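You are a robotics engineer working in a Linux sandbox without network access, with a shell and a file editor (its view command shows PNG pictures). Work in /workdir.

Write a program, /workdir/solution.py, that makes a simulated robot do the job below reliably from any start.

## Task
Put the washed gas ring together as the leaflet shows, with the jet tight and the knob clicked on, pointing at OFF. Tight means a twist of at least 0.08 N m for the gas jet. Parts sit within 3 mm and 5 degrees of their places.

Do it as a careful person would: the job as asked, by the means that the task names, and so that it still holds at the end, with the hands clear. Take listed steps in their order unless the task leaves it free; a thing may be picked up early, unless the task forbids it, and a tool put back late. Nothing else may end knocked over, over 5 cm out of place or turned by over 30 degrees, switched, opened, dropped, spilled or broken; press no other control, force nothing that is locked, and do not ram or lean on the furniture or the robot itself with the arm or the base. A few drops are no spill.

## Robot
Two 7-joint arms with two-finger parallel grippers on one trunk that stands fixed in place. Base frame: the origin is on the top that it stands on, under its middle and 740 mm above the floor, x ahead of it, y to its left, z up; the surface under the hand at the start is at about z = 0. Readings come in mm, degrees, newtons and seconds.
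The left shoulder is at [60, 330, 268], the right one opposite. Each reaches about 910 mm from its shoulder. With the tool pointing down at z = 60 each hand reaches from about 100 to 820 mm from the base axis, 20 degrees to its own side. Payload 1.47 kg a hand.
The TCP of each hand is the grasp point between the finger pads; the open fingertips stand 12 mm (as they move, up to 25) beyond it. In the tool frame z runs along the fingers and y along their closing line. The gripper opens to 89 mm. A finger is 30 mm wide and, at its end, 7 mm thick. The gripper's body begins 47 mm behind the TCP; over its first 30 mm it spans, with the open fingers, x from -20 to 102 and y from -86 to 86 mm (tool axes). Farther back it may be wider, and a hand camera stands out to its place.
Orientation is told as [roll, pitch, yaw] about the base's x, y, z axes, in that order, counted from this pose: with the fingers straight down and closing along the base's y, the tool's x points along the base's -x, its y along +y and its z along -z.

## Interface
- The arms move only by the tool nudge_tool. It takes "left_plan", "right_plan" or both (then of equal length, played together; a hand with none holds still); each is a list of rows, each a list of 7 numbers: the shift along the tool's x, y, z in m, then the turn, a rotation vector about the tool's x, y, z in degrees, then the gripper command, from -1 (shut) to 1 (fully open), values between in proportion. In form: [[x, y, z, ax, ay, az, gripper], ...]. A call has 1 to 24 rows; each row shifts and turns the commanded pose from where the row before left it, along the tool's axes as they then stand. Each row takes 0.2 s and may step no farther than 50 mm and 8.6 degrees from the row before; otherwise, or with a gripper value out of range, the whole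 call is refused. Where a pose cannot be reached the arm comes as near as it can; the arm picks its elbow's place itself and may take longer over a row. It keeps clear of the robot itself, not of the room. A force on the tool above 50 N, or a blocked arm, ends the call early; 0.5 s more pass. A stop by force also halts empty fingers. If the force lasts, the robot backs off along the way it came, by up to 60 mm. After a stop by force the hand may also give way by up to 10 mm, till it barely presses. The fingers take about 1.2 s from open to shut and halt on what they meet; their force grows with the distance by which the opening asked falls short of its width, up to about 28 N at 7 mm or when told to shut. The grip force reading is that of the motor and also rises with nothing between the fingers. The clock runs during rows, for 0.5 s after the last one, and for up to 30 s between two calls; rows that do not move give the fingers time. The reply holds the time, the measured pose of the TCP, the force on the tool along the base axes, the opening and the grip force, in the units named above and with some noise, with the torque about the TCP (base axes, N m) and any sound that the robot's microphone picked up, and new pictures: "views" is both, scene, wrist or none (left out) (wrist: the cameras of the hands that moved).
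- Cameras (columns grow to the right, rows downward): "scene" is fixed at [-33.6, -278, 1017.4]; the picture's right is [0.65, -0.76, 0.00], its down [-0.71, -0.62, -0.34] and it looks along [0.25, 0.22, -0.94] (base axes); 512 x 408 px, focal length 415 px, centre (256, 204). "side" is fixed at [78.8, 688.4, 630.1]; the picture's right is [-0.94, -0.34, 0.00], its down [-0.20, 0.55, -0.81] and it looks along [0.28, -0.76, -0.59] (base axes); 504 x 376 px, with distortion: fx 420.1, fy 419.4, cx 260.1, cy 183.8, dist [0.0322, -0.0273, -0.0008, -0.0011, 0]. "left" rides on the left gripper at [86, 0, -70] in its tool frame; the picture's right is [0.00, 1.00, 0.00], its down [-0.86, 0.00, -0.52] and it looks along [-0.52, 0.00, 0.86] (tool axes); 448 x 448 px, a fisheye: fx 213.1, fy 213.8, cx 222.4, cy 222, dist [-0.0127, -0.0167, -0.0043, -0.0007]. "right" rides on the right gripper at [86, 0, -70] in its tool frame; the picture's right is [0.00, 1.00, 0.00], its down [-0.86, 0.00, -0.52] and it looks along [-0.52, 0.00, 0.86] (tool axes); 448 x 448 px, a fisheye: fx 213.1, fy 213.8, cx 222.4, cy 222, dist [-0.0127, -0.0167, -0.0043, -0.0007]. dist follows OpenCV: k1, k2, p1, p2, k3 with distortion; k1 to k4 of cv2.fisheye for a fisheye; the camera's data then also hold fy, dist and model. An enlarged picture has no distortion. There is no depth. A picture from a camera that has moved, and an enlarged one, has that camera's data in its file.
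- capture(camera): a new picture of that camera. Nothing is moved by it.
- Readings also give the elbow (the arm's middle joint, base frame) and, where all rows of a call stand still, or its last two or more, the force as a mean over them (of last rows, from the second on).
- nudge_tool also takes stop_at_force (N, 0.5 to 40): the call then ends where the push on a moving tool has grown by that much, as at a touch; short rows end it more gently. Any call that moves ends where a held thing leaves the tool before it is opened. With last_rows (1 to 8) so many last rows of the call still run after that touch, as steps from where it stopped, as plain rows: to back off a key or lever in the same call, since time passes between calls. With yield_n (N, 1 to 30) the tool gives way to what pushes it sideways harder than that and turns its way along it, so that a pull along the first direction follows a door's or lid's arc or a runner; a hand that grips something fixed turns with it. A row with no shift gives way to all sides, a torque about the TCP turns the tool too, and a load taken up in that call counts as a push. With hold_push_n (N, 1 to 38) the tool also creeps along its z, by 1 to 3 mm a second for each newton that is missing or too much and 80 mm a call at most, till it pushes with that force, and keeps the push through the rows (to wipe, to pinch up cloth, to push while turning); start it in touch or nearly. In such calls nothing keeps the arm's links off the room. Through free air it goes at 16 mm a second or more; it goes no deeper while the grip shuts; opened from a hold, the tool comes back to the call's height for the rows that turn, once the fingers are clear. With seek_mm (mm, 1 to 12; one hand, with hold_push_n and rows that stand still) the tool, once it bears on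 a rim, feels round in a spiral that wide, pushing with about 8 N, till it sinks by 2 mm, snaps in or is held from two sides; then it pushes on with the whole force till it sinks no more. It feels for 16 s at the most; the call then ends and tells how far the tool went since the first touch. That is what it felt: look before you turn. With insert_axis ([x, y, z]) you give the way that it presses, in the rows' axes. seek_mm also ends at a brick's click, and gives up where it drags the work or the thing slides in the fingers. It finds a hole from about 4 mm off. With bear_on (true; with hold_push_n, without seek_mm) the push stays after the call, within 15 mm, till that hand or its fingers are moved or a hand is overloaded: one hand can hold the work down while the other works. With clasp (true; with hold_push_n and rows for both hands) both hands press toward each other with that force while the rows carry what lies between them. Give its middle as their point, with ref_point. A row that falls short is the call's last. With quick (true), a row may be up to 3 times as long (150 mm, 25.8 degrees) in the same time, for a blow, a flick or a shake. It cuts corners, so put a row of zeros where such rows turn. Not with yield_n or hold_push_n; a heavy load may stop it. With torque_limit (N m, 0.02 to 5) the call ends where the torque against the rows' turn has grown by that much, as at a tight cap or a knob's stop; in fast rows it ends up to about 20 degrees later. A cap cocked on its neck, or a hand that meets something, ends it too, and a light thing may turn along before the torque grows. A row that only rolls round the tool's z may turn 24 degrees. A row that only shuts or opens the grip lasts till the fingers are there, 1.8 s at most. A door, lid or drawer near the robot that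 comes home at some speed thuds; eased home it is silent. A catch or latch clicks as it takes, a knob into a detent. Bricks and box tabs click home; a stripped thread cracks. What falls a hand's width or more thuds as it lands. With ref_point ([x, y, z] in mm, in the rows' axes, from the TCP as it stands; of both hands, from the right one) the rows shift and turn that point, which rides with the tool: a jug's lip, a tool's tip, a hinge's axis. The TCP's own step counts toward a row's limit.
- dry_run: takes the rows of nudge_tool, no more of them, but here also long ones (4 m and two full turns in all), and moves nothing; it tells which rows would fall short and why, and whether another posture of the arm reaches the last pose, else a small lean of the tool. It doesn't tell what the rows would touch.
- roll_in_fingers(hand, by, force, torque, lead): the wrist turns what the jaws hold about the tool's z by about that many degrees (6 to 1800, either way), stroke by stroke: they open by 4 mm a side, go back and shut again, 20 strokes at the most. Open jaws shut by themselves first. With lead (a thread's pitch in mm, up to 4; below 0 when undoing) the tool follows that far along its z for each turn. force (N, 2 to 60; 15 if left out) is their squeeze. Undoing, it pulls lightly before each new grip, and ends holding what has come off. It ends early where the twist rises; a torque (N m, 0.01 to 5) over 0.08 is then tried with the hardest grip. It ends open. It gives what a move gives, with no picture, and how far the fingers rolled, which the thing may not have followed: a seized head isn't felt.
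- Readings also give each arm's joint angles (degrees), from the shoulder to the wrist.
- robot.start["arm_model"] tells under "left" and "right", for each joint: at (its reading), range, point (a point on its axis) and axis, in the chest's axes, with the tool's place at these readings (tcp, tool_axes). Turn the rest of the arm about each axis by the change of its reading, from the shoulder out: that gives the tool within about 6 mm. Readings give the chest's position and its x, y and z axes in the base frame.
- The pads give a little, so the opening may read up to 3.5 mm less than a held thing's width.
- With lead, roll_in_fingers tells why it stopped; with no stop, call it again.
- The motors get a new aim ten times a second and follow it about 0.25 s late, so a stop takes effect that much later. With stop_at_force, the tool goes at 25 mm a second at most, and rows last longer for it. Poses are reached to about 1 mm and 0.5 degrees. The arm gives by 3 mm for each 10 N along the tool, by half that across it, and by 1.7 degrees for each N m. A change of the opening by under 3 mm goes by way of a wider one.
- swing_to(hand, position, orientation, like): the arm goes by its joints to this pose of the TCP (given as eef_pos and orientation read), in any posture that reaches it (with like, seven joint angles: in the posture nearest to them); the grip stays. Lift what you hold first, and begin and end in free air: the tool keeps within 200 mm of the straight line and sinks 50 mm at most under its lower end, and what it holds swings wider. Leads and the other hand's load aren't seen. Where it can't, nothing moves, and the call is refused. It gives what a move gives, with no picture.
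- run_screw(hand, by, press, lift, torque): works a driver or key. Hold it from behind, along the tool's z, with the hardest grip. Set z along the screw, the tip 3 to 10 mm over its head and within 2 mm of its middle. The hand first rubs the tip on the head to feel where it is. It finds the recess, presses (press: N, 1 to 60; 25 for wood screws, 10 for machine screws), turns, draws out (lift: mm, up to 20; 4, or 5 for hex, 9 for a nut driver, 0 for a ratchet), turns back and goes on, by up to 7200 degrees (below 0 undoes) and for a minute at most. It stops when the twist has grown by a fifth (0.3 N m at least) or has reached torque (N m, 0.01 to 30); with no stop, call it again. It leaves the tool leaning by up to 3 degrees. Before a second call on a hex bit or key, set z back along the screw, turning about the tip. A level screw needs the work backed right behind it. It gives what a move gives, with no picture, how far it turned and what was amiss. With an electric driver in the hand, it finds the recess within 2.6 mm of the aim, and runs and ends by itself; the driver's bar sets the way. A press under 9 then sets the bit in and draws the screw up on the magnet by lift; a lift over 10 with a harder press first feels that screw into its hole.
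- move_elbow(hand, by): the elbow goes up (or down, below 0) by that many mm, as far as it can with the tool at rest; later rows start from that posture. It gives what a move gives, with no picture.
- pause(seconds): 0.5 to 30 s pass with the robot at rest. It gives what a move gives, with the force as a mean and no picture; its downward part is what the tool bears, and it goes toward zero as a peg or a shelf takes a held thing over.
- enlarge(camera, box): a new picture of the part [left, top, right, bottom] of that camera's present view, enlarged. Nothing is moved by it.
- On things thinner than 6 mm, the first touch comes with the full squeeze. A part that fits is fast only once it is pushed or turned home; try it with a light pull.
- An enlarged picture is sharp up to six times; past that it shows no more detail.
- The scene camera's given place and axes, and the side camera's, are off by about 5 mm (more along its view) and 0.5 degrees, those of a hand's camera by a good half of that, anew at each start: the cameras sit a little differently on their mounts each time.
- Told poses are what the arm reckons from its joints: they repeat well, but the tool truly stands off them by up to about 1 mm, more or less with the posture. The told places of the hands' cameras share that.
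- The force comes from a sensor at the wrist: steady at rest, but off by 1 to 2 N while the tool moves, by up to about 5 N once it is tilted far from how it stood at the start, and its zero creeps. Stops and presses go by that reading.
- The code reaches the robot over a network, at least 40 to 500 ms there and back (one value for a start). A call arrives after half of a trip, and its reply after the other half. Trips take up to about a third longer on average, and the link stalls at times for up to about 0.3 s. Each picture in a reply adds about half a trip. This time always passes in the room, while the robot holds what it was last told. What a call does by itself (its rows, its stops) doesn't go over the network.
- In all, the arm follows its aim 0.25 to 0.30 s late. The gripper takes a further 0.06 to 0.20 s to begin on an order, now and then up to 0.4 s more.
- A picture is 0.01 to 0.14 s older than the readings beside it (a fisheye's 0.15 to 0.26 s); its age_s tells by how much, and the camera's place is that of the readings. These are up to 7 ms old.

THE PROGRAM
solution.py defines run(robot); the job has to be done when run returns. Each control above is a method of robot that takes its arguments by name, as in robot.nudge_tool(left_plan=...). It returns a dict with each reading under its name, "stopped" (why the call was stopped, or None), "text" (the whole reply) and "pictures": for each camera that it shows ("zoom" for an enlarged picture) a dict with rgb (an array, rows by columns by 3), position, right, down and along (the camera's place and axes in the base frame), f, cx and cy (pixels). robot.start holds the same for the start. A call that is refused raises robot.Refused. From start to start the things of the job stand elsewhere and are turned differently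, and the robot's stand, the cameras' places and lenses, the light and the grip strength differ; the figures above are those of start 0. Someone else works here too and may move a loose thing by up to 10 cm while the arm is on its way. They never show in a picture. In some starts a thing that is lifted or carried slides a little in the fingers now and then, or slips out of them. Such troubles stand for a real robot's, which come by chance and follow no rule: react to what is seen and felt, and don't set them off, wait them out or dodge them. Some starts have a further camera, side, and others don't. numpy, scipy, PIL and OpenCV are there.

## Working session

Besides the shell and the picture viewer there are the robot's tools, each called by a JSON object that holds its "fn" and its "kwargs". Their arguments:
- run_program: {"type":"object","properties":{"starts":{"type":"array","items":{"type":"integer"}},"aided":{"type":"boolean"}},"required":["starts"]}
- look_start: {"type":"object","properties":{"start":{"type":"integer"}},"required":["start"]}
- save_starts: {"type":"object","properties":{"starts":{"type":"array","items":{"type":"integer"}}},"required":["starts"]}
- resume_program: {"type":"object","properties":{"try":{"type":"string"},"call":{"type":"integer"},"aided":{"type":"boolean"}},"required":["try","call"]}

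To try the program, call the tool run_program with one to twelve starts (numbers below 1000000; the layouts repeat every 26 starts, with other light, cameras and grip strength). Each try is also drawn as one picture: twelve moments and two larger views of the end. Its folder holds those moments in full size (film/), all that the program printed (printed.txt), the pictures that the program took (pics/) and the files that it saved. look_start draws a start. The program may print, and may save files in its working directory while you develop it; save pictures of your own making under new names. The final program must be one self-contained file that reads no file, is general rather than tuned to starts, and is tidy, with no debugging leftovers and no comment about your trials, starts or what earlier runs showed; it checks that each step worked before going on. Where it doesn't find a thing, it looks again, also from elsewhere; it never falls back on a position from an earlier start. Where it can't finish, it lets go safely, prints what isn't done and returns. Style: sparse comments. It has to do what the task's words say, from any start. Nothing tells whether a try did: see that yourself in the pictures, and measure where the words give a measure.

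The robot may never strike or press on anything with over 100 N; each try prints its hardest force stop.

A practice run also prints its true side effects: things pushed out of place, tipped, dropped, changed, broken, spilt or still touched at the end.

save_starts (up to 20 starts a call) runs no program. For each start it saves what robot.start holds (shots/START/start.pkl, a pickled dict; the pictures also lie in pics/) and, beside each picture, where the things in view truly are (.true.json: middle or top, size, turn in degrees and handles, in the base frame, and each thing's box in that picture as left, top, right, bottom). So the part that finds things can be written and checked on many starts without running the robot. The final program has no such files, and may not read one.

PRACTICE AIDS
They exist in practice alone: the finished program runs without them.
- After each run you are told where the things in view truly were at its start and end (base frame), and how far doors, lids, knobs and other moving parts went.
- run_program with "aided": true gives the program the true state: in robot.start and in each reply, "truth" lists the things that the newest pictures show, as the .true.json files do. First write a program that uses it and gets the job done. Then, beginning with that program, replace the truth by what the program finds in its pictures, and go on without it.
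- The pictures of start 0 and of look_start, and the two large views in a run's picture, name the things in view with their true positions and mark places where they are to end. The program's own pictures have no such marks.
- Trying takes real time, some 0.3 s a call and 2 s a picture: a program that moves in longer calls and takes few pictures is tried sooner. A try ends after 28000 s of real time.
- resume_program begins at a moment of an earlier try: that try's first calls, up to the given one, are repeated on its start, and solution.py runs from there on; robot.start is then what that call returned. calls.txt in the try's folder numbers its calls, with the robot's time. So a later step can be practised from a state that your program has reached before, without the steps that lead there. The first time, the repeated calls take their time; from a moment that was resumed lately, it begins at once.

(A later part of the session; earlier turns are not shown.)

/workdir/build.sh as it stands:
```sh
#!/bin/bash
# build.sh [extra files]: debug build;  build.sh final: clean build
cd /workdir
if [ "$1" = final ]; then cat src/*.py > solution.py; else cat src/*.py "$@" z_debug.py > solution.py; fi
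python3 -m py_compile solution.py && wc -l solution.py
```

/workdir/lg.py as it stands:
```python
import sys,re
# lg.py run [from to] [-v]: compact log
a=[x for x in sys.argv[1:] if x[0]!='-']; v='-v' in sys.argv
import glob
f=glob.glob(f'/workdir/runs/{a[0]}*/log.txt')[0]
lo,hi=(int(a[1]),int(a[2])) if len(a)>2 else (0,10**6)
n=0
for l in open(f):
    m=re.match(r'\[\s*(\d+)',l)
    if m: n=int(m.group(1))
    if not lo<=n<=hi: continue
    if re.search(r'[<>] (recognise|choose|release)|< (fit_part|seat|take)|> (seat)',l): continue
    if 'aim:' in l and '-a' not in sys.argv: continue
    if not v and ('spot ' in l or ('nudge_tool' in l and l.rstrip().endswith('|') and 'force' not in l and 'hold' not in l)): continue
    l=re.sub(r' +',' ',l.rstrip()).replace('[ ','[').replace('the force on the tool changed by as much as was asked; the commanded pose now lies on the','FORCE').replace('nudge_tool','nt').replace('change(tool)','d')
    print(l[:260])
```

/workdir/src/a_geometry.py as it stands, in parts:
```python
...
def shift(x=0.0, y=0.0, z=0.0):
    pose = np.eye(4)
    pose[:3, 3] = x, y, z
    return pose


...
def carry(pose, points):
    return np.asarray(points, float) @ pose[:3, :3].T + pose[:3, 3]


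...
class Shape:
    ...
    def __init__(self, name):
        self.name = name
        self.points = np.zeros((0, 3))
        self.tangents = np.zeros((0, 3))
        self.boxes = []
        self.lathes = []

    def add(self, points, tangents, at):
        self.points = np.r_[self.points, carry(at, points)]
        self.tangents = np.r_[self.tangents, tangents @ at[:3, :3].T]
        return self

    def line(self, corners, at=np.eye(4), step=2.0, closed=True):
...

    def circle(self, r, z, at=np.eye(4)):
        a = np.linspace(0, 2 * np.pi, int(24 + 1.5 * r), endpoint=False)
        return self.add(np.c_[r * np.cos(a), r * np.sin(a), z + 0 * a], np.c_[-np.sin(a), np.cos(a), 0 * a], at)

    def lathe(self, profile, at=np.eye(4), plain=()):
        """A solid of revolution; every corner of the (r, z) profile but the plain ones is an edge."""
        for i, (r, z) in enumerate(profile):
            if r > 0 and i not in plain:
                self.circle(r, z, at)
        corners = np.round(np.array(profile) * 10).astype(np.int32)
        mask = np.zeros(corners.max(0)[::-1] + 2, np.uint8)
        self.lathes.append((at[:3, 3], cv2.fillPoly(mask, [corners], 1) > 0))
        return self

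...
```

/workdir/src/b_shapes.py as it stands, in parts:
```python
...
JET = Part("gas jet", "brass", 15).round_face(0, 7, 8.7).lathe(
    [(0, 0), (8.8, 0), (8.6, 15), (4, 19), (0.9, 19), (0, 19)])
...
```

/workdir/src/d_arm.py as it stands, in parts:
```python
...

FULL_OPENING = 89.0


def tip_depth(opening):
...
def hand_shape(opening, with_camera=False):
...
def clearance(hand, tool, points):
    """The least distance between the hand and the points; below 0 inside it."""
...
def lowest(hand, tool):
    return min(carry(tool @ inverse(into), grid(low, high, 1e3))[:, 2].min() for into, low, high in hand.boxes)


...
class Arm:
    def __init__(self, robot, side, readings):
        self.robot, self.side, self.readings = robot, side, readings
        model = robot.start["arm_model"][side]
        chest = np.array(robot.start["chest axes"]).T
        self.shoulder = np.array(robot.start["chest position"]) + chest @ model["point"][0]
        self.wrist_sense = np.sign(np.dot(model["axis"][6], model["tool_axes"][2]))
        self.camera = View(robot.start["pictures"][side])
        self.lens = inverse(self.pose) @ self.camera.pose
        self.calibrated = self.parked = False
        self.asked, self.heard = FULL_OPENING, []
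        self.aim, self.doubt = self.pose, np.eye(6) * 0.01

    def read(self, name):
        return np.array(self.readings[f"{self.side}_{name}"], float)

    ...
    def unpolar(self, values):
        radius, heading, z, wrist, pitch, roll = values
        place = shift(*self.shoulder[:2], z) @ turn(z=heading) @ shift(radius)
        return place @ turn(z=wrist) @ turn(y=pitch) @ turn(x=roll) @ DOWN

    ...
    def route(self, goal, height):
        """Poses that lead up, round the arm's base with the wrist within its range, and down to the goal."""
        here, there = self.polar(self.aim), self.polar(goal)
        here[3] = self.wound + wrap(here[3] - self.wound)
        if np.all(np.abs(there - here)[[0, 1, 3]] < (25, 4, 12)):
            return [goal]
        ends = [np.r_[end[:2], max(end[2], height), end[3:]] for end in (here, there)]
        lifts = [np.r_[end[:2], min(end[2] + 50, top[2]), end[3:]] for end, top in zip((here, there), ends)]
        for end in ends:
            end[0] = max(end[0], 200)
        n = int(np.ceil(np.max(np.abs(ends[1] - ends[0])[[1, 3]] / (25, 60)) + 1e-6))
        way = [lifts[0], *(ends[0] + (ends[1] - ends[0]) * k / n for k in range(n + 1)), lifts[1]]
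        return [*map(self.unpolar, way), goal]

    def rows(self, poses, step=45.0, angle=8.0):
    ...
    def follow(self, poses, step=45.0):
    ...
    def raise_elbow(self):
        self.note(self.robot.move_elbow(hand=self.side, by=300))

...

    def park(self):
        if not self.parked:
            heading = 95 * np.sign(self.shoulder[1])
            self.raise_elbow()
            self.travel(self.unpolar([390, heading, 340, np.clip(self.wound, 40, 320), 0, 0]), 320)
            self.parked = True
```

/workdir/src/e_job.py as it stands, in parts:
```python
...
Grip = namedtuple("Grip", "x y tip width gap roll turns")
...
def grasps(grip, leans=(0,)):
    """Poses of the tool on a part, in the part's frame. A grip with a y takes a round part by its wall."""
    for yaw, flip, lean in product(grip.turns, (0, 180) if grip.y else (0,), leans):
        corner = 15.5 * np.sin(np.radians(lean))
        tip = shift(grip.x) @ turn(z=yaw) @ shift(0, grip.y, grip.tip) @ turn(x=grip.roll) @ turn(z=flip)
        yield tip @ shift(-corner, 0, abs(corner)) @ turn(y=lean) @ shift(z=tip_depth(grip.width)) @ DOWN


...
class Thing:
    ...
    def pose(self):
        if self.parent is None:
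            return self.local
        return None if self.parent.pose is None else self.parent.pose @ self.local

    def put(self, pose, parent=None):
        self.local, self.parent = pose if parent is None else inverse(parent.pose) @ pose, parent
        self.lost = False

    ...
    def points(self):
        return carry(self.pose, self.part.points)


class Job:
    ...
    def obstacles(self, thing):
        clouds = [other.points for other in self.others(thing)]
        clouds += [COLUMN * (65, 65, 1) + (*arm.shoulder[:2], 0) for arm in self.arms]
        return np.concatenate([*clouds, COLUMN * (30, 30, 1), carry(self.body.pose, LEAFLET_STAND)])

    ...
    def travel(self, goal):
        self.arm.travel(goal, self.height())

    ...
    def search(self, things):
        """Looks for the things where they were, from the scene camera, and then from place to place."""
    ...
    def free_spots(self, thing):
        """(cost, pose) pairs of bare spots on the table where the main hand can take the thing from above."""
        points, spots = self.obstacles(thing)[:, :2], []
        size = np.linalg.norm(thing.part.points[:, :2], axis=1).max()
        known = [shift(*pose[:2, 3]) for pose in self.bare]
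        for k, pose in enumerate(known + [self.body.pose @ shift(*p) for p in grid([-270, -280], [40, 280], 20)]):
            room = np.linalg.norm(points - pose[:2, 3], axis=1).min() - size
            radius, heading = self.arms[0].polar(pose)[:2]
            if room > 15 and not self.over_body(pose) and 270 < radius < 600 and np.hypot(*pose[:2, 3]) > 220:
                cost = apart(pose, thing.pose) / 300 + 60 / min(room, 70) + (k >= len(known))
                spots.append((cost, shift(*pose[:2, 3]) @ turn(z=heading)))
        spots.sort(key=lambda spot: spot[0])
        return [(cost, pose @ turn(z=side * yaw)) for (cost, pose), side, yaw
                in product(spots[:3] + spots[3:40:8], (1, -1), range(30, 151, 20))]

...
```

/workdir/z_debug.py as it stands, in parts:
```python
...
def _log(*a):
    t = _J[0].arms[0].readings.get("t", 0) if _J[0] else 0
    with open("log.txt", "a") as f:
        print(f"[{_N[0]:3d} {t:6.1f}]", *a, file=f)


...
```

View /workdir/m.png

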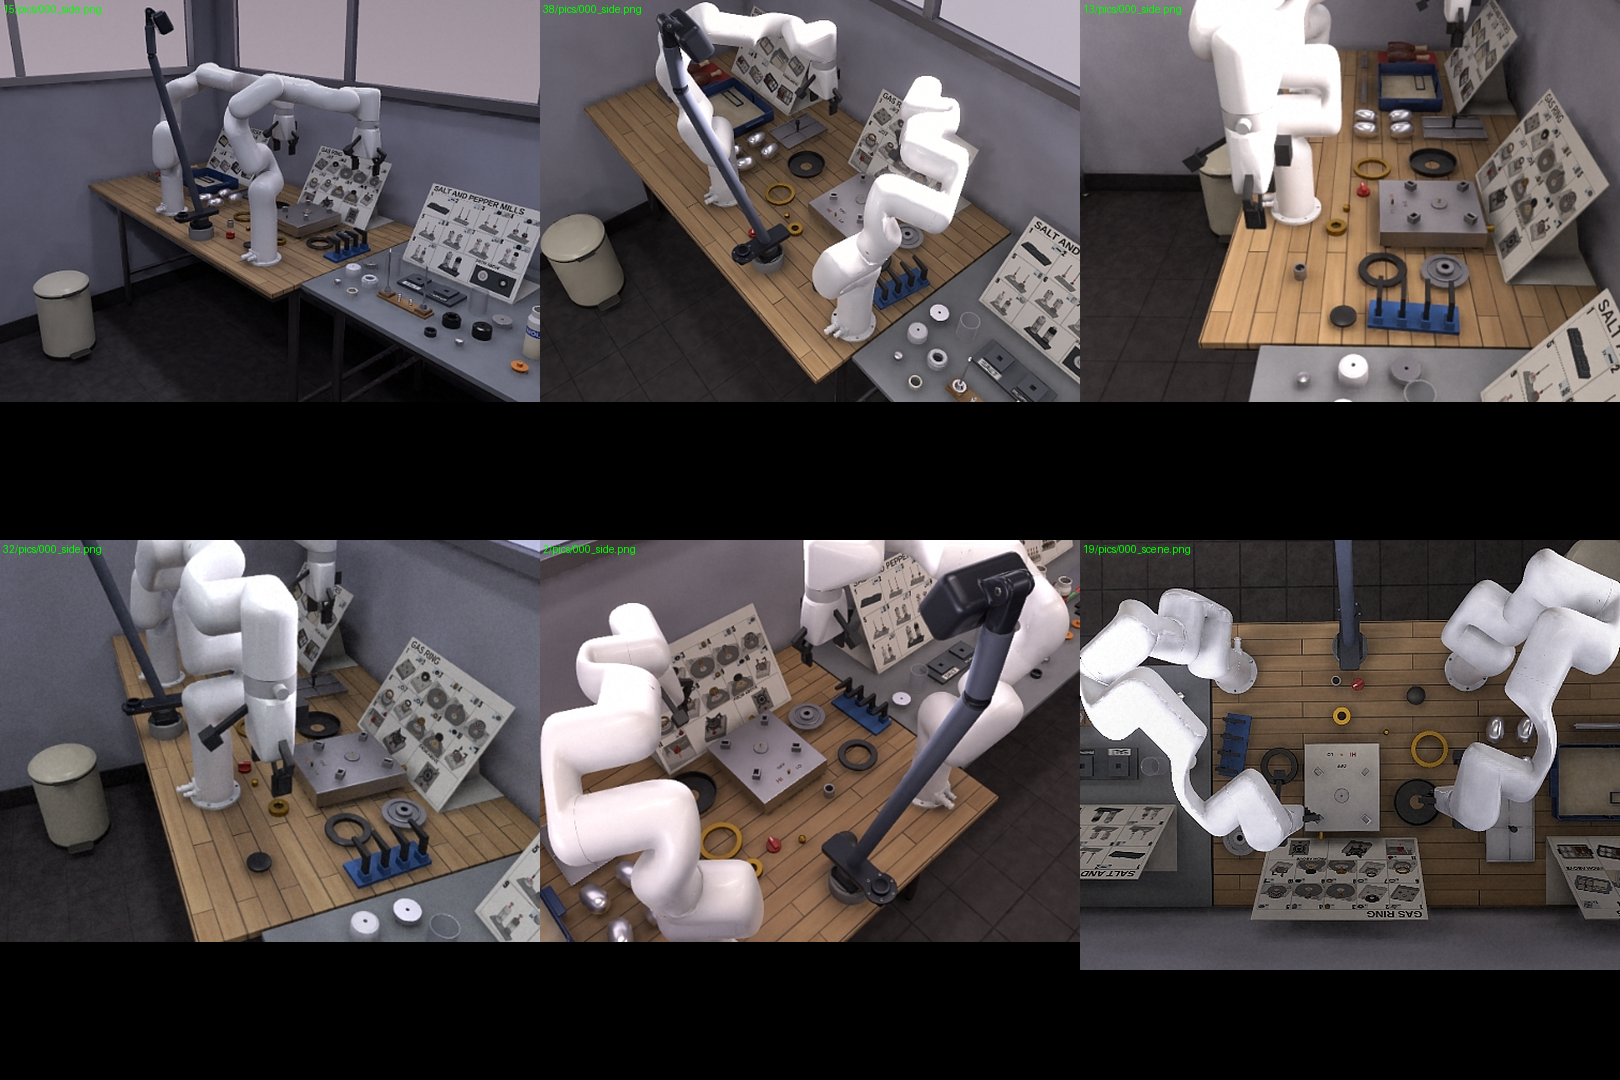

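```bash
cd /workdir; python3 - <<'E'
s=open('src/a_geometry.py').read()
s=s.replace('''        self.points = np.zeros((0, 3))
        self.tangents = np.zeros((0, 3))
''','''        self.points = self.tangents = self.hull = np.zeros((0, 3))
''')
s=s.replace('''    def add(self, points, tangents, at):
        self.points = np.r_[self.points, carry(at, points)]
        self.tangents = np.r_[self.tangents, tangents @ at[:3, :3].T]
        return self
''','''    def add(self, points, tangents, at, shown=True):
        self.hull = np.r_[self.hull, carry(at, points)]
        if shown:
            self.points = np.r_[self.points, carry(at, points)]
            self.tangents = np.r_[self.tangents, tangents @ at[:3, :3].T]
        return self
''')
s=s.replace('''    def circle(self, r, z, at=np.eye(4)):
        a = np.linspace(0, 2 * np.pi, int(24 + 1.5 * r), endpoint=False)
        return self.add(np.c_[r * np.cos(a), r * np.sin(a), z + 0 * a], np.c_[-np.sin(a), np.cos(a), 0 * a], at)
''','''    def circle(self, r, z, at=np.eye(4), shown=True):
        a = np.linspace(0, 2 * np.pi, int(24 + 1.5 * r), endpoint=False)
        return self.add(np.c_[r * np.cos(a), r * np.sin(a), z + 0 * a], np.c_[-np.sin(a), np.cos(a), 0 * a], at, shown)
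''')
s=s.replace('''            if r > 0 and i not in plain:
                self.circle(r, z, at)
''','''            if r > 0:
                self.circle(r, z, at, i not in plain)
''')
open('src/a_geometry.py','w').write(s)
s=open('src/e_job.py').read()
s=s.replace("return carry(self.pose, self.part.points)","return carry(self.pose, self.part.hull)")
s=s.replace("np.linalg.norm(thing.part.points[:, :2], axis=1)","np.linalg.norm(thing.part.hull[:, :2], axis=1)")
open('src/e_job.py','w').write(s)
s=open('src/d_arm.py').read()
old=s[s.index("    def park"):]
s=s.replace(old,'''    def park(self):
        """Takes the hand out of the scene camera's way and the other arm's."""
        if not self.parked:
            self.raise_elbow()
            self.travel(self.unpolar([*PARKING[self.side], 340, np.clip(self.wound, 40, 320), 0, 0]), 320)
            self.parked = True
''')
s=s.replace("FULL_OPENING = 89.0\n",'FULL_OPENING = 89.0\nPARKING = {"left": (410, 40), "right": (390, -95)}\n')
s=s.replace('''        ends = [np.r_[end[:2], max(end[2], height), end[3:]] for end in (here, there)]
''','''        ends = [np.r_[end[:2], max(end[2], height, 280 * self.parked), end[3:]] for end in (here, there)]
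''')
s=s.replace('''        self.parked = False
        self.follow(self.route(goal, height))
''','''        way, self.parked = self.route(goal, height), False
        self.follow(way)
''')
open('src/d_arm.py','w').write(s)
s=open('lg.py').read()
s=s.replace("    if 'aim:' in l","    if 'move_elbow' in l and not v: continue\n    if 'aim:' in l")
open('lg.py','w').write(s)
E
./build.sh
```

```text
1337 solution.py
```

{"fn": "run_program", "kwargs": {"starts": [26,38,32,47]}}

```text
start 26: the program ran to its end; ended at 578 s after 335 calls; force stops 0; side effects: none; picture: runs/023_start26/film.png
truly, at the start (base frame, mm): spill dish middle [453.0, 150.0, 10.0], turned -88.0 degrees; mixing tube middle [257.0, 91.0, 15.0], turned -151.0 degrees; burner head middle [466.0, -260.0, 12.0], turned -86.0 degrees; flame ring middle [267.0, 232.0, 6.0], turned -88.0 degrees; ring cover middle [316.0, -265.0, 7.0], turned -90.0 degrees; inner crown middle [229.0, -367.0, 8.0], turned 1.0 degrees; flame cap middle [123.0, -212.0, 8.0], turned 114.0 degrees; pot support middle [296.0, -389.0, 47.0], turned -85.0 degrees; pot support middle [342.0, -385.0, 47.0], turned -85.0 degrees; pot support middle [387.0, -381.0, 47.0], turned -85.0 degrees; pot support middle [433.0, -377.0, 47.0], turned -85.0 degrees; gas jet middle [215.0, 7.0, 10.0], turned -77.0 degrees; gas knob middle [103.0, 8.0, 13.0], turned 134.0 degrees; gas ring body middle [402.0, -75.0, 38.0], turned -90.0 degrees; blue draining holder middle [365.0, -387.0, 16.0], turned -85.0 degrees; leaflet middle [640.0, -92.0, 133.0], turned -90.0 degrees
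truly, at the end (base frame, mm): spill dish middle [413.0, -76.0, 68.0], turned -13.0 degrees; mixing tube middle [412.0, -75.0, 79.0], turned -151.0 degrees; burner head middle [412.0, -75.0, 86.0], turned -71.0 degrees; flame ring middle [412.0, -75.0, 93.0], turned -102.0 degrees; ring cover middle [126.0, -215.0, 7.0], turned -75.0 degrees; inner crown middle [412.0, -75.0, 100.0], turned 78.0 degrees; flame cap middle [123.0, -212.0, 8.0], turned 114.0 degrees; pot support middle [296.0, -389.0, 47.0], turned -85.0 degrees; pot support middle [342.0, -385.0, 47.0], turned -85.0 degrees; pot support middle [387.0, -381.0, 47.0], turned -85.0 degrees; pot support middle [433.0, -377.0, 47.0], turned -85.0 degrees; gas jet middle [412.0, -75.0, 74.0], turned -107.0 degrees; gas knob middle [103.0, 8.0, 13.0], turned 134.0 degrees; blue roasting pan middle [380.0, 665.0, 26.0], turned -90.0 degrees; mill spindle middle [188.0, -697.0, 88.0], turned -90.0 degrees; foil-wrapped potato middle [343.0, 440.0, 24.0], turned 6.0 degrees
Stopped: the fingers met something over the flame cap. Not fitted: flame cap, pot support, pot support, pot support, pot support, gas knob

start 38: the program ran to its end; ended at 1008 s after 686 calls; force stops 0; side effects: none; picture: runs/023_start38/film.png
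truly, at the start (base frame, mm): spill dish middle [359.0, 269.0, 10.0], turned 102.0 degrees; mixing tube middle [156.0, -218.0, 15.0], turned -123.0 degrees; burner head middle [400.0, -206.0, 12.0], turned -83.0 degrees; flame ring middle [198.0, 211.0, 6.0], turned -100.0 degrees; ring cover middle [257.0, -203.0, 7.0], turned 174.0 degrees; inner crown middle [140.0, 46.0, 8.0], turned -71.0 degrees; flame cap middle [66.0, -179.0, 8.0], turned 94.0 degrees; pot support middle [172.0, -316.0, 47.0], turned -99.0 degrees; pot support middle [218.0, -323.0, 47.0], turned -99.0 degrees; pot support middle [263.0, -331.0, 47.0], turned -99.0 degrees; pot support middle [309.0, -338.0, 47.0], turned -99.0 degrees; gas jet middle [156.0, 112.0, 10.0], turned 41.0 degrees; gas knob middle [28.0, 120.0, 13.0], turned 136.0 degrees; leaflet middle [584.0, -25.0, 133.0], turned -90.0 degrees; gas ring body middle [352.0, -25.0, 38.0], turned -90.0 degrees; foil-wrapped potato middle [293.0, 404.0, 24.0], turned 12.0 degrees
truly, at the end (base frame, mm): spill dish middle [363.0, -25.0, 68.0], turned 162.0 degrees; mixing tube middle [362.0, -24.0, 79.0], turned -105.0 degrees; burner head middle [362.0, -24.0, 86.0], turned -43.0 degrees; flame ring middle [361.0, -23.0, 93.0], turned -136.0 degrees; ring cover middle [447.0, -144.0, 41.0], turned 50.0 degrees; inner crown middle [335.0, -145.0, 25.0], turned -2.0 degrees; flame cap middle [66.0, -179.0, 8.0], turned 94.0 degrees; pot support middle [172.0, -316.0, 47.0], turned -99.0 degrees; pot support middle [218.0, -323.0, 47.0], turned -99.0 degrees; pot support middle [263.0, -331.0, 47.0], turned -99.0 degrees; pot support middle [309.0, -338.0, 47.0], turned -99.0 degrees; gas jet middle [362.0, -25.0, 74.0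], turned 10.0 degrees; gas knob middle [28.0, 120.0, 13.0], turned 136.0 degrees; mill spindle middle [138.0, -647.0, 88.0], turned -90.0 degrees; mill spring middle [138.0, -694.0, 19.0], turned -90.0 degrees; foil-wrapped potato middle [293.0, 490.0, 24.0], turned 6.0 degrees
Stopped: cannot find the inner crown. Not fitted: inner crown, flame cap, pot support, pot support, pot support, pot support, gas knob

start 32: the program ran to its end; ended at 347 s after 322 calls; force stops 0; side effects: none; picture: runs/023_start32/film.png
truly, at the start (base frame, mm): spill dish middle [422.0, -135.0, 10.0], turned -97.0 degrees; mixing tube middle [265.0, -220.0, 15.0], turned 151.0 degrees; burner head middle [457.0, -564.0, 12.0], turned -85.0 degrees; flame ring middle [243.0, -75.0, 6.0], turned -179.0 degrees; ring cover middle [311.0, -567.0, 7.0], turned -97.0 degrees; inner crown middle [187.0, -443.0, 8.0], turned -147.0 degrees; flame cap middle [87.0, -594.0, 8.0], turned 127.0 degrees; pot support middle [274.0, -689.0, 47.0], turned -87.0 degrees; pot support middle [320.0, -687.0, 47.0], turned -87.0 degrees; pot support middle [366.0, -685.0, 47.0], turned -87.0 degrees; pot support middle [412.0, -682.0, 47.0], turned -87.0 degrees; gas jet middle [164.0, -330.0, 10.0], turned -76.0 degrees; gas knob middle [158.0, -259.0, 13.0], turned 76.0 degrees; foil-wrapped potato middle [343.0, 54.0, 24.0], turned 12.0 degrees; potato rack middle [508.0, 97.0, 28.0], turned -90.0 degrees; foil-wrapped potato middle [343.0, 140.0, 24.0], turned 6.0 degrees
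truly, at the end (base frame, mm): spill dish middle [413.0, -374.0, 68.0], turned -143.0 degrees; mixing tube middle [265.0, -220.0, 15.0], turned 151.0 degrees; burner head middle [457.0, -564.0, 12.0], turned -85.0 degrees; flame ring middle [243.0, -75.0, 6.0], turned -179.0 degrees; ring cover middle [311.0, -567.0, 7.0], turned -97.0 degrees; inner crown middle [187.0, -443.0, 8.0], turned -147.0 degrees; flame cap middle [87.0, -594.0, 8.0], turned 127.0 degrees; pot support middle [274.0, -689.0, 47.0], turned -87.0 degrees; pot support middle [320.0, -687.0, 47.0], turned -87.0 degrees; pot support middle [366.0, -685.0, 47.0], turned -87.0 degrees; pot support middle [412.0, -682.0, 47.0], turned -87.0 degrees; gas jet middle [164.0, -330.0, 10.0], turned -76.0 degrees; gas knob middle [158.0, -259.0, 13.0], turned 76.0 degrees; top nut middle [130.0, -837.0, 9.0], turned -90.0 degrees; white mill head middle [218.0, -823.0, 17.0], turned -90.0 degrees; salt grinding ring middle [113.0, -917.0, 8.0], turned -90.0 degrees
Stopped: cannot reach the gas jet. Not fitted: gas jet, mixing tube, burner head, flame ring, ring cover, inner crown, flame cap, pot support, pot support, pot support, pot support, gas knob

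start 47: the program ran to its end; ended at 596 s after 329 calls; force stops 0; side effects: none; picture: runs/023_start47/film.png
truly, at the start (base frame, mm): spill dish middle [346.0, 211.0, 10.0], turned -81.0 degrees; mixing tube middle [85.0, 5.0, 15.0], turned 159.0 degrees; burner head middle [371.0, -214.0, 12.0], turned -89.0 degrees; flame ring middle [193.0, 177.0, 6.0], turned 176.0 degrees; ring cover middle [241.0, -212.0, 7.0], turned -86.0 degrees; inner crown middle [152.0, -15.0, 8.0], turned -169.0 degrees; flame cap middle [56.0, -217.0, 8.0], turned 27.0 degrees; pot support middle [211.0, -328.0, 47.0], turned -86.0 degrees; pot support middle [257.0, -325.0, 47.0], turned -86.0 degrees; pot support middle [303.0, -322.0, 47.0], turned -86.0 degrees; pot support middle [349.0, -319.0, 47.0], turned -86.0 degrees; gas jet middle [165.0, 53.0, 10.0], turned 24.0 degrees; gas knob middle [84.0, 98.0, 13.0], turned 21.0 degrees; leaflet middle [584.0, -25.0, 133.0], turned -90.0 degrees; gas ring body middle [352.0, -25.0, 38.0], turned -90.0 degrees; blue draining holder middle [280.0, -327.0, 16.0], turned -86.0 degrees
truly, at the end (base frame, mm): spill dish middle [362.0, -24.0, 68.0], turned -142.0 degrees; mixing tube middle [362.0, -25.0, 79.0], turned 160.0 degrees; burner head middle [363.0, -25.0, 86.0], turned -44.0 degrees; flame ring middle [362.0, -25.0, 93.0], turned 115.0 degrees; ring cover middle [64.0, -213.0, 7.0], turned 20.0 degrees; inner crown middle [362.0, -25.0, 100.0], turned -169.0 degrees; flame cap middle [66.0, -211.0, 8.0], turned -4.0 degrees; pot support middle [211.0, -328.0, 47.0], turned -86.0 degrees; pot support middle [257.0, -325.0, 47.0], turned -86.0 degrees; pot support middle [303.0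, -322.0, 47.0], turned -86.0 degrees; pot support middle [349.0, -319.0, 47.0], turned -86.0 degrees; gas jet middle [362.0, -25.0, 74.0], turned -6.0 degrees; gas knob middle [84.0, 98.0, 13.0], turned 21.0 degrees; mill spindle middle [138.0, -647.0, 88.0], turned -90.0 degrees; mill spring middle [138.0, -694.0, 19.0], turned -90.0 degrees; foil-wrapped potato middle [293.0, 490.0, 24.0], turned 6.0 degrees
Stopped: the fingers met something over the flame cap. Not fitted: flame cap, pot support, pot support, pot support, pot support, gas knob
```

```bash
cd /workdir; python3 lg.py 023_start26 | awk '/fit_part ring cover/{p=1} p' | cut -c1-210 | head -50
```

```text
[145 334.5] > fit_part ring cover
[146 336.0] > take ring cover[317.12 -264.13 -0. 0. 0. 0. ] . .
[149 340.0] FIT sight ring cover score 0.63 n 372 d [-0.36 0.91 -0. 0. 0. -0.01] in body [-95.79 -189.97 -0. -0. -0. -0.05]
[149 340.0] FIT sight ring cover score 0.63 n 372 d [-1.32 0.35 0. 0. 0. -0.01] in body [-95.79 -189.97 -0. -0. -0. -0.05]
[152 341.9] FIT sight ring cover score 0.60 n 346 d [0.05 -0.04 0. 0. 0. -0.01] in body [-95.73 -189.99 -0. -0. -0. -0.04]
[154 343.4] nt r 6 {'stop_at_force': 8} [353.3 -242.6 28.8] [-0.1 0. 120. ] F [-0.3 0.2 0.5] T [-0.02 -0.05 0. ] w 32.4 E 560 |
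[157 348.4] FIT inspect_load ring cover score 0.68 n 325 d [-0.51 -0.03 0.37 0.05 -0.18 0. ] in body [-96.27 -189.58 27.98 0.28 -0.13 -0.04]
[157 348.4] > insert ring cover[315.68 -263.88 27.98 0.28 -0.13 0.02] gas ring body[411.74 -74.2 0. 0. 0. 0.06] . 5 0
[160 352.0] FIT sight gas ring body score 0.74 n 314 d [0.21 0.03 0. -0. -0. -0.04] in body [0.08 -0.2 -0. 0. 0. 0.04]
[161 352.0] FIT inspect_load ring cover score 0.68 n 325 d [0.06 0.03 0.05 -0.04 0.05 0. ] in body [-0.49 0.61 117.03 -0.07 0.18 -0.08]
[163 353.8] nt r 4 {'stop_at_force': 8} [449.3 -53.1 131.9] [0.2 0.1 119.9] F [-0.3 0.4 -1.4] T [-0.02 -0.09 0.01] w 21.6 E 545 |
[164 355.3] nt r 14 {'stop_at_force': 8} [449.9 -52.7 122.5] [0.4 0. 119.9] F [-1. 0.1 5.5] T [-0.07 0.1 0. ] w 21.6 E 541 |
[164 358.8] < insert ring cover[412.38 -74.12 93.66 -0.13 0.49 0.02] gas ring body[411.82 -74.4 -0. 0. 0. 0.1 ] = None
[166 362.0] > is_seated ring cover[412.38 -74.22 93.66 -0.13 0.49 0.02] ring cover
[167 362.0] FIT is_seated ring cover score 0.65 n 362 d [0.2 -0.84 0.96 -0.04 0.17 -0. ] in body [0.83 0.25 93.54 -0.17 -0.05 0.02]
[167 362.0] < is_seated ring cover[411.82 -74.4 94.5 0. 0. 0.12] = True
[167 362.0] > fit_part inner crown
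[168 363.4] > take inner crown[228.49 -364.94 0. -0. -0. 0. ] . .
[168 363.4] > bring_out inner crown[228.49 -364.94 0. -0. -0. 0. ]
[169 364.4] > take inner crown[228.49 -364.94 0. -0. -0. 0. ] . .
[172 370.2] FIT sight inner crown score 0.71 n 224 d [-0.12 -2.03 -0.04 0. 0. -0. ] in body [-183.18 -292.16 -0. -0. -0. -0.09]
[172 370.2] FIT sight inner crown score 0.69 n 224 d [-0.04 -0.4 -0.01 0. 0. -0. ] in body [-183.18 -292.16 -0. -0. -0. -0.09]
[175 372.1] FIT sight inner crown score 0.73 n 225 d [-0.05 -0.03 -0.01 0. 0. -0.01] in body [-183.13 -292.17 -0. -0. -0. -0.09]
[177 373.5] nt r 7 {'stop_at_force': 8} [230.7 -366.4 27.9] [0.2 15. 15.1] F [-0.5 0.1 0. ] T [-0.02 -0.06 0.02] w 62.4 E 556 |
[180 379.4] FIT inspect_load inner crown score 0.80 n 224 d [-0.11 0.02 0.08 -0.2 0.02 -0.05] in body [-183.71 -291.82 31.69 0.23 -0.03 -0.09]
[180 379.4] > set_down inner crown[228.62 -366.53 31.69 0.23 -0.03 0.01]
[183 384.3] FIT inspect_load inner crown score 0.82 n 223 d [-0.05 -0.07 0.08 0.2 0.01 0.05] in body [54.25 -185.27 40.1 -0.11 -0.17 39.67]
[184 384.3] nt r 12 {'stop_at_force': 6} [467.4 -257.4 32.6] [0.3 14.9 54.9] F [-0.2 0. -0.8] T [0.01 -0.02 0.02] w 49.6 E 528 |
[185 387.7] nt r 11 {'stop_at_force': 6} [467.6 -257.6 28. ] [0.3 15. 55. ] F [-0.2 0.1 0.8] T [-0.02 -0.04 0.01] w 49.6 E 526 | stopped in row 9 (right hand): FORCE row's line, as far along as the tool got
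[187 392.7] < set_down inner crown[466.41 -258.9 0. 0. 0. 39.76] = None
[187 392.7] < bring_out inner crown[466.41 -258.9 0. 0. 0. 39.76] = None
[188 393.8] > take inner crown[466.41 -258.9 0. 0. 0. 39.76] . .
[191 395.4] FIT sight inner crown score 0.70 n 228 d [0.12 -0.29 -0. 0. 0. -0. ] in body [54.44 -184.87 0. -0. -0. 39.66]
[191 395.4] FIT sight inner crown score 0.70 n 228 d [-0.6 -0.42 -0. 0. 0. -0. ] in body [54.44 -184.87 0. -0. -0. 39.66]
[194 397.5] FIT sight inner crown score 0.76 n 229 d [0.05 0.01 -0. 0. -0. 0. ] in body [54.41 -184.91 0. -0. -0. 39.66]
[196 398.9] nt r 4 {'stop_at_force': 8} [466.6 -258.7 33.1] [0.1 0.2 54.9] F [-0.3 0.2 0.4] T [-0.03 -0.03 0.01] w 61.9 E 543 |
[199 404.0] FIT inspect_load inner crown score 0.79 n 213 d [-0.12 0.29 0.25 0.01 -0.11 -0. ] in body [54.13 -185.24 23.15 0.06 -0.1 39.66]
[199 404.0] > insert inner crown[466.27 -259.55 23.15 0.06 -0.1 39.76] gas ring body[411.82 -74.4 -0. 0. 0. 0.1 ] . 6 3
[202 408.1] FIT sight gas ring body score 0.76 n 390 d [-0.26 0.02 -0. -0. 0. -0.05] in body [-0.02 0.26 0. -0. 0. 0.05]
[203 408.1] FIT inspect_load inner crown score 0.76 n 212 d [-0.08 -0.02 0.07 0.02 -0.06 0. ] in body [0.45 0.26 115.68 0.1 0.01 75.02]
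[205 409.8] nt r 4 {'stop_at_force': 8} [412.2 -74.2 134.2] [0.2 0.4 90.2] F [-0.3 -0.1 -0.7] T [0.02 -0.03 0. ] w 49.6 E 560 |
[206 411.3] nt r 14 {'stop_at_force': 8} [412.4 -74. 125.1] [0.1 0.3 90.3] F [-0.2 0. 0.6] T [0. -0.08 0. ] w 49.6 E 559 | stopped in row 14 (right hand): FORCE row's line, as far along as the tool got
[206 415.0] < insert inner crown[412.41 -74.17 91.78 0.04 -0.07 75.16] gas ring body[411.8 -74.13 -0. 0. 0. 0.14] = None
[208 417.7] > is_seated inner crown[410.95 -74.77 90.68 0.11 0.01 75.16] inner crown
[209 417.7] FIT is_seated inner crown score 0.53 n 228 d [0.41 0.53 0.38 -0.08 -0.07 -0. ] in body [-0.53 -0.42 91.63 0.12 0.02 75.16]
[209 417.7] < is_seated inner crown[411.8 -74.13 92. 0. 0. 75.31] = True
[209 417.7] > fit_part flame cap
[210 419.0] > take flame cap[124.39 -208.87 0. -0. -0. -0. ] . .
[210 419.0] > bring_out flame cap[124.39 -208.87 0. -0. -0. -0. ]
[211 420.0] > take flame cap[124.39 -208.87 0. -0. -0. -0. ] . .
```

```bash
cd /workdir; python3 lg.py 023_start38 | grep -E "TROUBLE|fit_part|heard|is_seated|> (take|set_down|search)" | cut -c1-210 | head -60; echo; python3 lg.py 023_start32 | grep -E "dry_run" | cut -c1-250 | head -12
```

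```text
[0 0.0] > search ['gas ring body']
[19 48.3] > search ['draining holder', 'spill dish', 'gas jet', 'mixing tube', 'burner head', 'flame ring', 'ring cover', 'inner crown', 'flame cap', 'gas knob']
[29 59.0] > fit_part spill dish
[30 79.3] > take spill dish[363.63 268.72 -0. -0. 0. 0.01] . .
[51 112.6] > is_seated spill dish[362.37 -24.67 57.87 0.11 -0.1 60.03] spill dish
[52 112.6] FIT is_seated spill dish score 0.81 n 322 d [0.35 -0.51 0.55 -0.05 -0.02 0. ] in body [0.36 0.65 57.62 -0.04 0.04 60.04]
[52 112.6] < is_seated spill dish[361.85 -25.1 58. 0. -0. 60.04] = True
[52 112.6] > fit_part gas jet
[53 114.8] > take gas jet[158.79 113.6 0. 0. -0. 0. ] . .
[75 237.5] > is_seated gas jet[361.99 -24.56 64.03 1.2 0.38 -148.29] gas jet
[76 237.5] FIT is_seated gas jet score 0.81 n 106 d [0.56 -0.21 0.68 -0.17 -0.24 0. ] in body [0.49 -0.37 63.33 -0.3 0.25 -148.29]
[76 237.5] < is_seated gas jet[361.84 -25.3 64. 0. 0. -148.22] = True
[76 237.5] > fit_part mixing tube
[77 239.2] > take mixing tube[156.71 -218.04 -0. -0. -0. 0. ] . .
[78 240.2] > take mixing tube[156.71 -218.04 -0. -0. -0. 0. ] . .
[89 254.3] > set_down mixing tube[156.35 -217.79 43.9 0.21 0.07 0. ]
[97 269.2] > take mixing tube[323.45 154.94 0. 0. 0. 31.4 ] . .
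[118 298.4] > is_seated mixing tube[362.95 -24.27 63.73 0.42 0.07 15. ] mixing tube
[119 298.4] FIT is_seated mixing tube score 0.71 n 180 d [-0.01 -0.97 -0.14 -0.26 -0.05 -0. ] in body [0.97 0.01 64.14 0.09 0.26 15. ]
[119 298.4] < is_seated mixing tube[362.01 -25.12 64. 0. 0. 15.01] = True
[119 298.4] > fit_part burner head
[120 299.6] > take burner head[401.94 -208.16 0. -0. -0. -0. ] . .
[141 328.7] > is_seated burner head[362.09 -25.69 73.73 -0.05 -0.08 30.01] burner head
[142 328.7] FIT is_seated burner head score 0.65 n 566 d [0.07 -0. -0.02 -0.05 -0.1 0. ] in body [0.02 -0.06 74.02 0.1 0.05 30.01]
[142 328.7] < is_seated burner head[361.93 -25.29 74. 0. 0. 30.07] = True
[142 328.7] > fit_part flame ring
[143 330.1] > take flame ring[201.71 211.61 -0. -0. -0. 0. ] . .
[163 356.0] > is_seated flame ring[361.37 -25.53 86.33 0.19 0.02 -44.9 ] flame ring
[164 356.0] FIT is_seated flame ring score 0.74 n 274 d [-0.19 -0.52 -0.08 0.11 0.18 0. ] in body [0.52 0.19 87.08 -0.13 -0.18 -44.9 ]
[164 356.0] < is_seated flame ring[361.45 -25.13 87. -0. 0. -44.83] = True
[164 356.0] > fit_part ring cover
[165 357.3] > take ring cover[258.56 -205.2 0. -0. -0. -0. ] . .
[185 382.6] > is_seated ring cover[362.28 -24.99 93.96 0.26 0.15 14.99] ring cover
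[186 382.6] FIT is_seated ring cover score 0.63 n 361 d [0.03 -0.34 0.88 -0.1 0.2 -0. ] in body [0.34 -0.03 93.63 -0.18 0.12 14.99]
[186 382.6] < is_seated ring cover[362.05 -25.35 94.5 0. 0. 15.07] = True
[186 382.6] > fit_part inner crown
[187 383.9] > take inner crown[141.71 47.11 -0. 0. 0. 0. ] . .
[207 409.8] > is_seated inner crown[361.58 -24.52 91.3 -0.1 -0.07 -29.91] inner crown
[208 409.8] FIT is_seated inner crown score 0.11 n 229 d [0.35 2.31 0.32 1.82 0.55 -0. ] in body [-2.14 -0.94 91.67 0.44 -1.87 -29.9 ]
[208 409.8] < is_seated inner crown[361.9 -25.38 92. -0. 0. -29.88] = False
[208 409.8] ! TROUBLE in seat the inner crown does not sit right
[210 412.4] > search ['inner crown']
[297 542.2] ! TROUBLE in search cannot find the inner crown
[299 544.8] > search ['inner crown']
[361 617.9] ! TROUBLE in search cannot find the inner crown
[363 620.5] > search ['inner crown']
[425 693.8] ! TROUBLE in search cannot find the inner crown
[427 696.4] > search ['inner crown']
[489 768.7] ! TROUBLE in search cannot find the inner crown
[491 771.2] > search ['inner crown']
[553 844.3] ! TROUBLE in search cannot find the inner crown
[555 846.9] > search ['inner crown']
[617 920.0] ! TROUBLE in search cannot find the inner crown
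[619 922.6] > search ['inner crown']
[681 995.6] ! TROUBLE in search cannot find the inner crown
[683 998.2] ! TROUBLE in fit_part cannot find the inner crown

[64 128.0] dry_run right right hand would fall short: row 7, 8 (row 7: the arm would meet the robot's body; short by 17.0 mm and 0.0 degrees; another posture of the arm reaches the last pose)
[65 128.0] dry_run right right hand would fall short: row 6, 7 (row 6: the arm would meet the robot's body; short by 17.0 mm and 0.0 degrees; another posture of the arm reaches the last pose)
[66 128.0] dry_run right right hand would fall short: row 7, 8 (row 7: the arm would meet the robot's body; short by 17.0 mm and 0.0 degrees; another posture of the arm reaches the last pose)
[67 128.0] dry_run right right hand would fall short: row 7, 8 (row 7: the arm would meet the robot's body; short by 17.0 mm and 0.0 degrees; another posture of the arm reaches the last pose)
[68 128.0] dry_run right right hand would fall short: row 5, 6 (row 5: the arm would meet the robot's body; short by 21.0 mm and 0.0 degrees; another posture of the arm reaches the last pose)
[69 128.0] dry_run right right hand would fall short: row 5, 6 (row 5: the arm would meet the robot's body; short by 18.0 mm and 0.0 degrees; no clear posture reaches the last pose from here)
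[70 128.0] dry_run right right hand would fall short: row 6, 7 (row 6: the arm would meet the robot's body; short by 18.0 mm and 0.0 degrees; no clear posture reaches the last pose from here)
[71 128.0] dry_run right right hand would fall short: row 6, 7 (row 6: the arm would meet the robot's body; short by 28.0 mm and 0.0 degrees; no clear posture reaches the last pose from here)
[72 128.0] dry_run right right hand would fall short: row 7, 8 (row 7: the arm would meet the robot's body; short by 18.0 mm and 0.0 degrees; no clear posture reaches the last pose from here)
[73 128.0] dry_run right right hand would fall short: row 7, 8 (row 7: the arm would meet the robot's body; short by 17.0 mm and 0.0 degrees; another posture of the arm reaches the last pose)
[91 175.1] dry_run left left hand would fall short: row 3, 4, 5, 6 (row 3: the arm would meet the other arm; short by 58.0 mm and 7.0 degrees; no clear posture reaches the last pose from here)
[92 175.1] dry_run left left hand would fall short: row 3, 4, 5, 6 (row 3: the arm would meet the other arm; short by 50.0 mm and 13.0 degrees; no clear posture reaches the last pose from here; it does with the tool turned by [-13.0, 8.0, 3.0] degreeTraceback (most recent call last):
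  File "/workdir/lg.py", line 17, in <module>
    print(l[:260])
    ~~~~~^^^^^^^^^
BrokenPipeError: [Errno 32] Broken pipe
```

```bash
cd /workdir; ls runs/023_start32/state*; cat > x.py <<'E'
import glob
RESUME=glob.glob("/workdir/runs/023_start32/state01_*")[0]
def EXPERIMENT(job):
    arm=job.arm; jet=[t for t in job.things if t.part is JET][0]
    jet.put(shift(164,-330))
    arm.raise_elbow(); arm.asked=33.6
    arm.travel(arm.unpolar([260,0,170,180,0,0]),150); arm.raise_elbow()
    _log("J",arm.read("joint angles"))
    pts=job.obstacles(jet); hand=hand_shape(33.6,True)
    out=open("table.txt","w")
    for cam in (0,180):
      for lean in (15,22,30,37,45,52):
        line=f"cam{cam:3d} lean{lean:2d}: "
        for d in (-75,-60,-45,-30,-15,0,15,30,45,60,75):
            g=Grip(0,0,3,17.6,8,0,(d+180+cam,))
            tool=jet.pose@next(grasps(g,(lean if cam else -lean,)))
            t=job.robot.dry_run(right_plan=arm.rows([*arm.route(shift(z=55)@tool,150),tool],1e4,1e4)[:24])["text"]
            m=re.search(r"short by ([\d.]+) mm",t)
            k="ok  " if "short" not in t else ("A" if "another posture" in t else "x")+("b" if "body" in t else "s" if "itself" in t else "r")+f"{float(m.group(1)):2.0f}"
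            room=min(clearance(hand,shift(z=z)@tool,pts) for z in (0,30,60))
            line+=f"{k}/{min(room,lowest(hand,tool)+(50 if lowest(hand,tool)>0.4 else 0)):3.0f} "
        print(line,np.round(carry(tool,[0,0,-247])),file=out)
E
./build.sh x.py
```

```text
runs/023_start32/state00_39.pkl
runs/023_start32/state01_61.pkl
1359 solution.py
```

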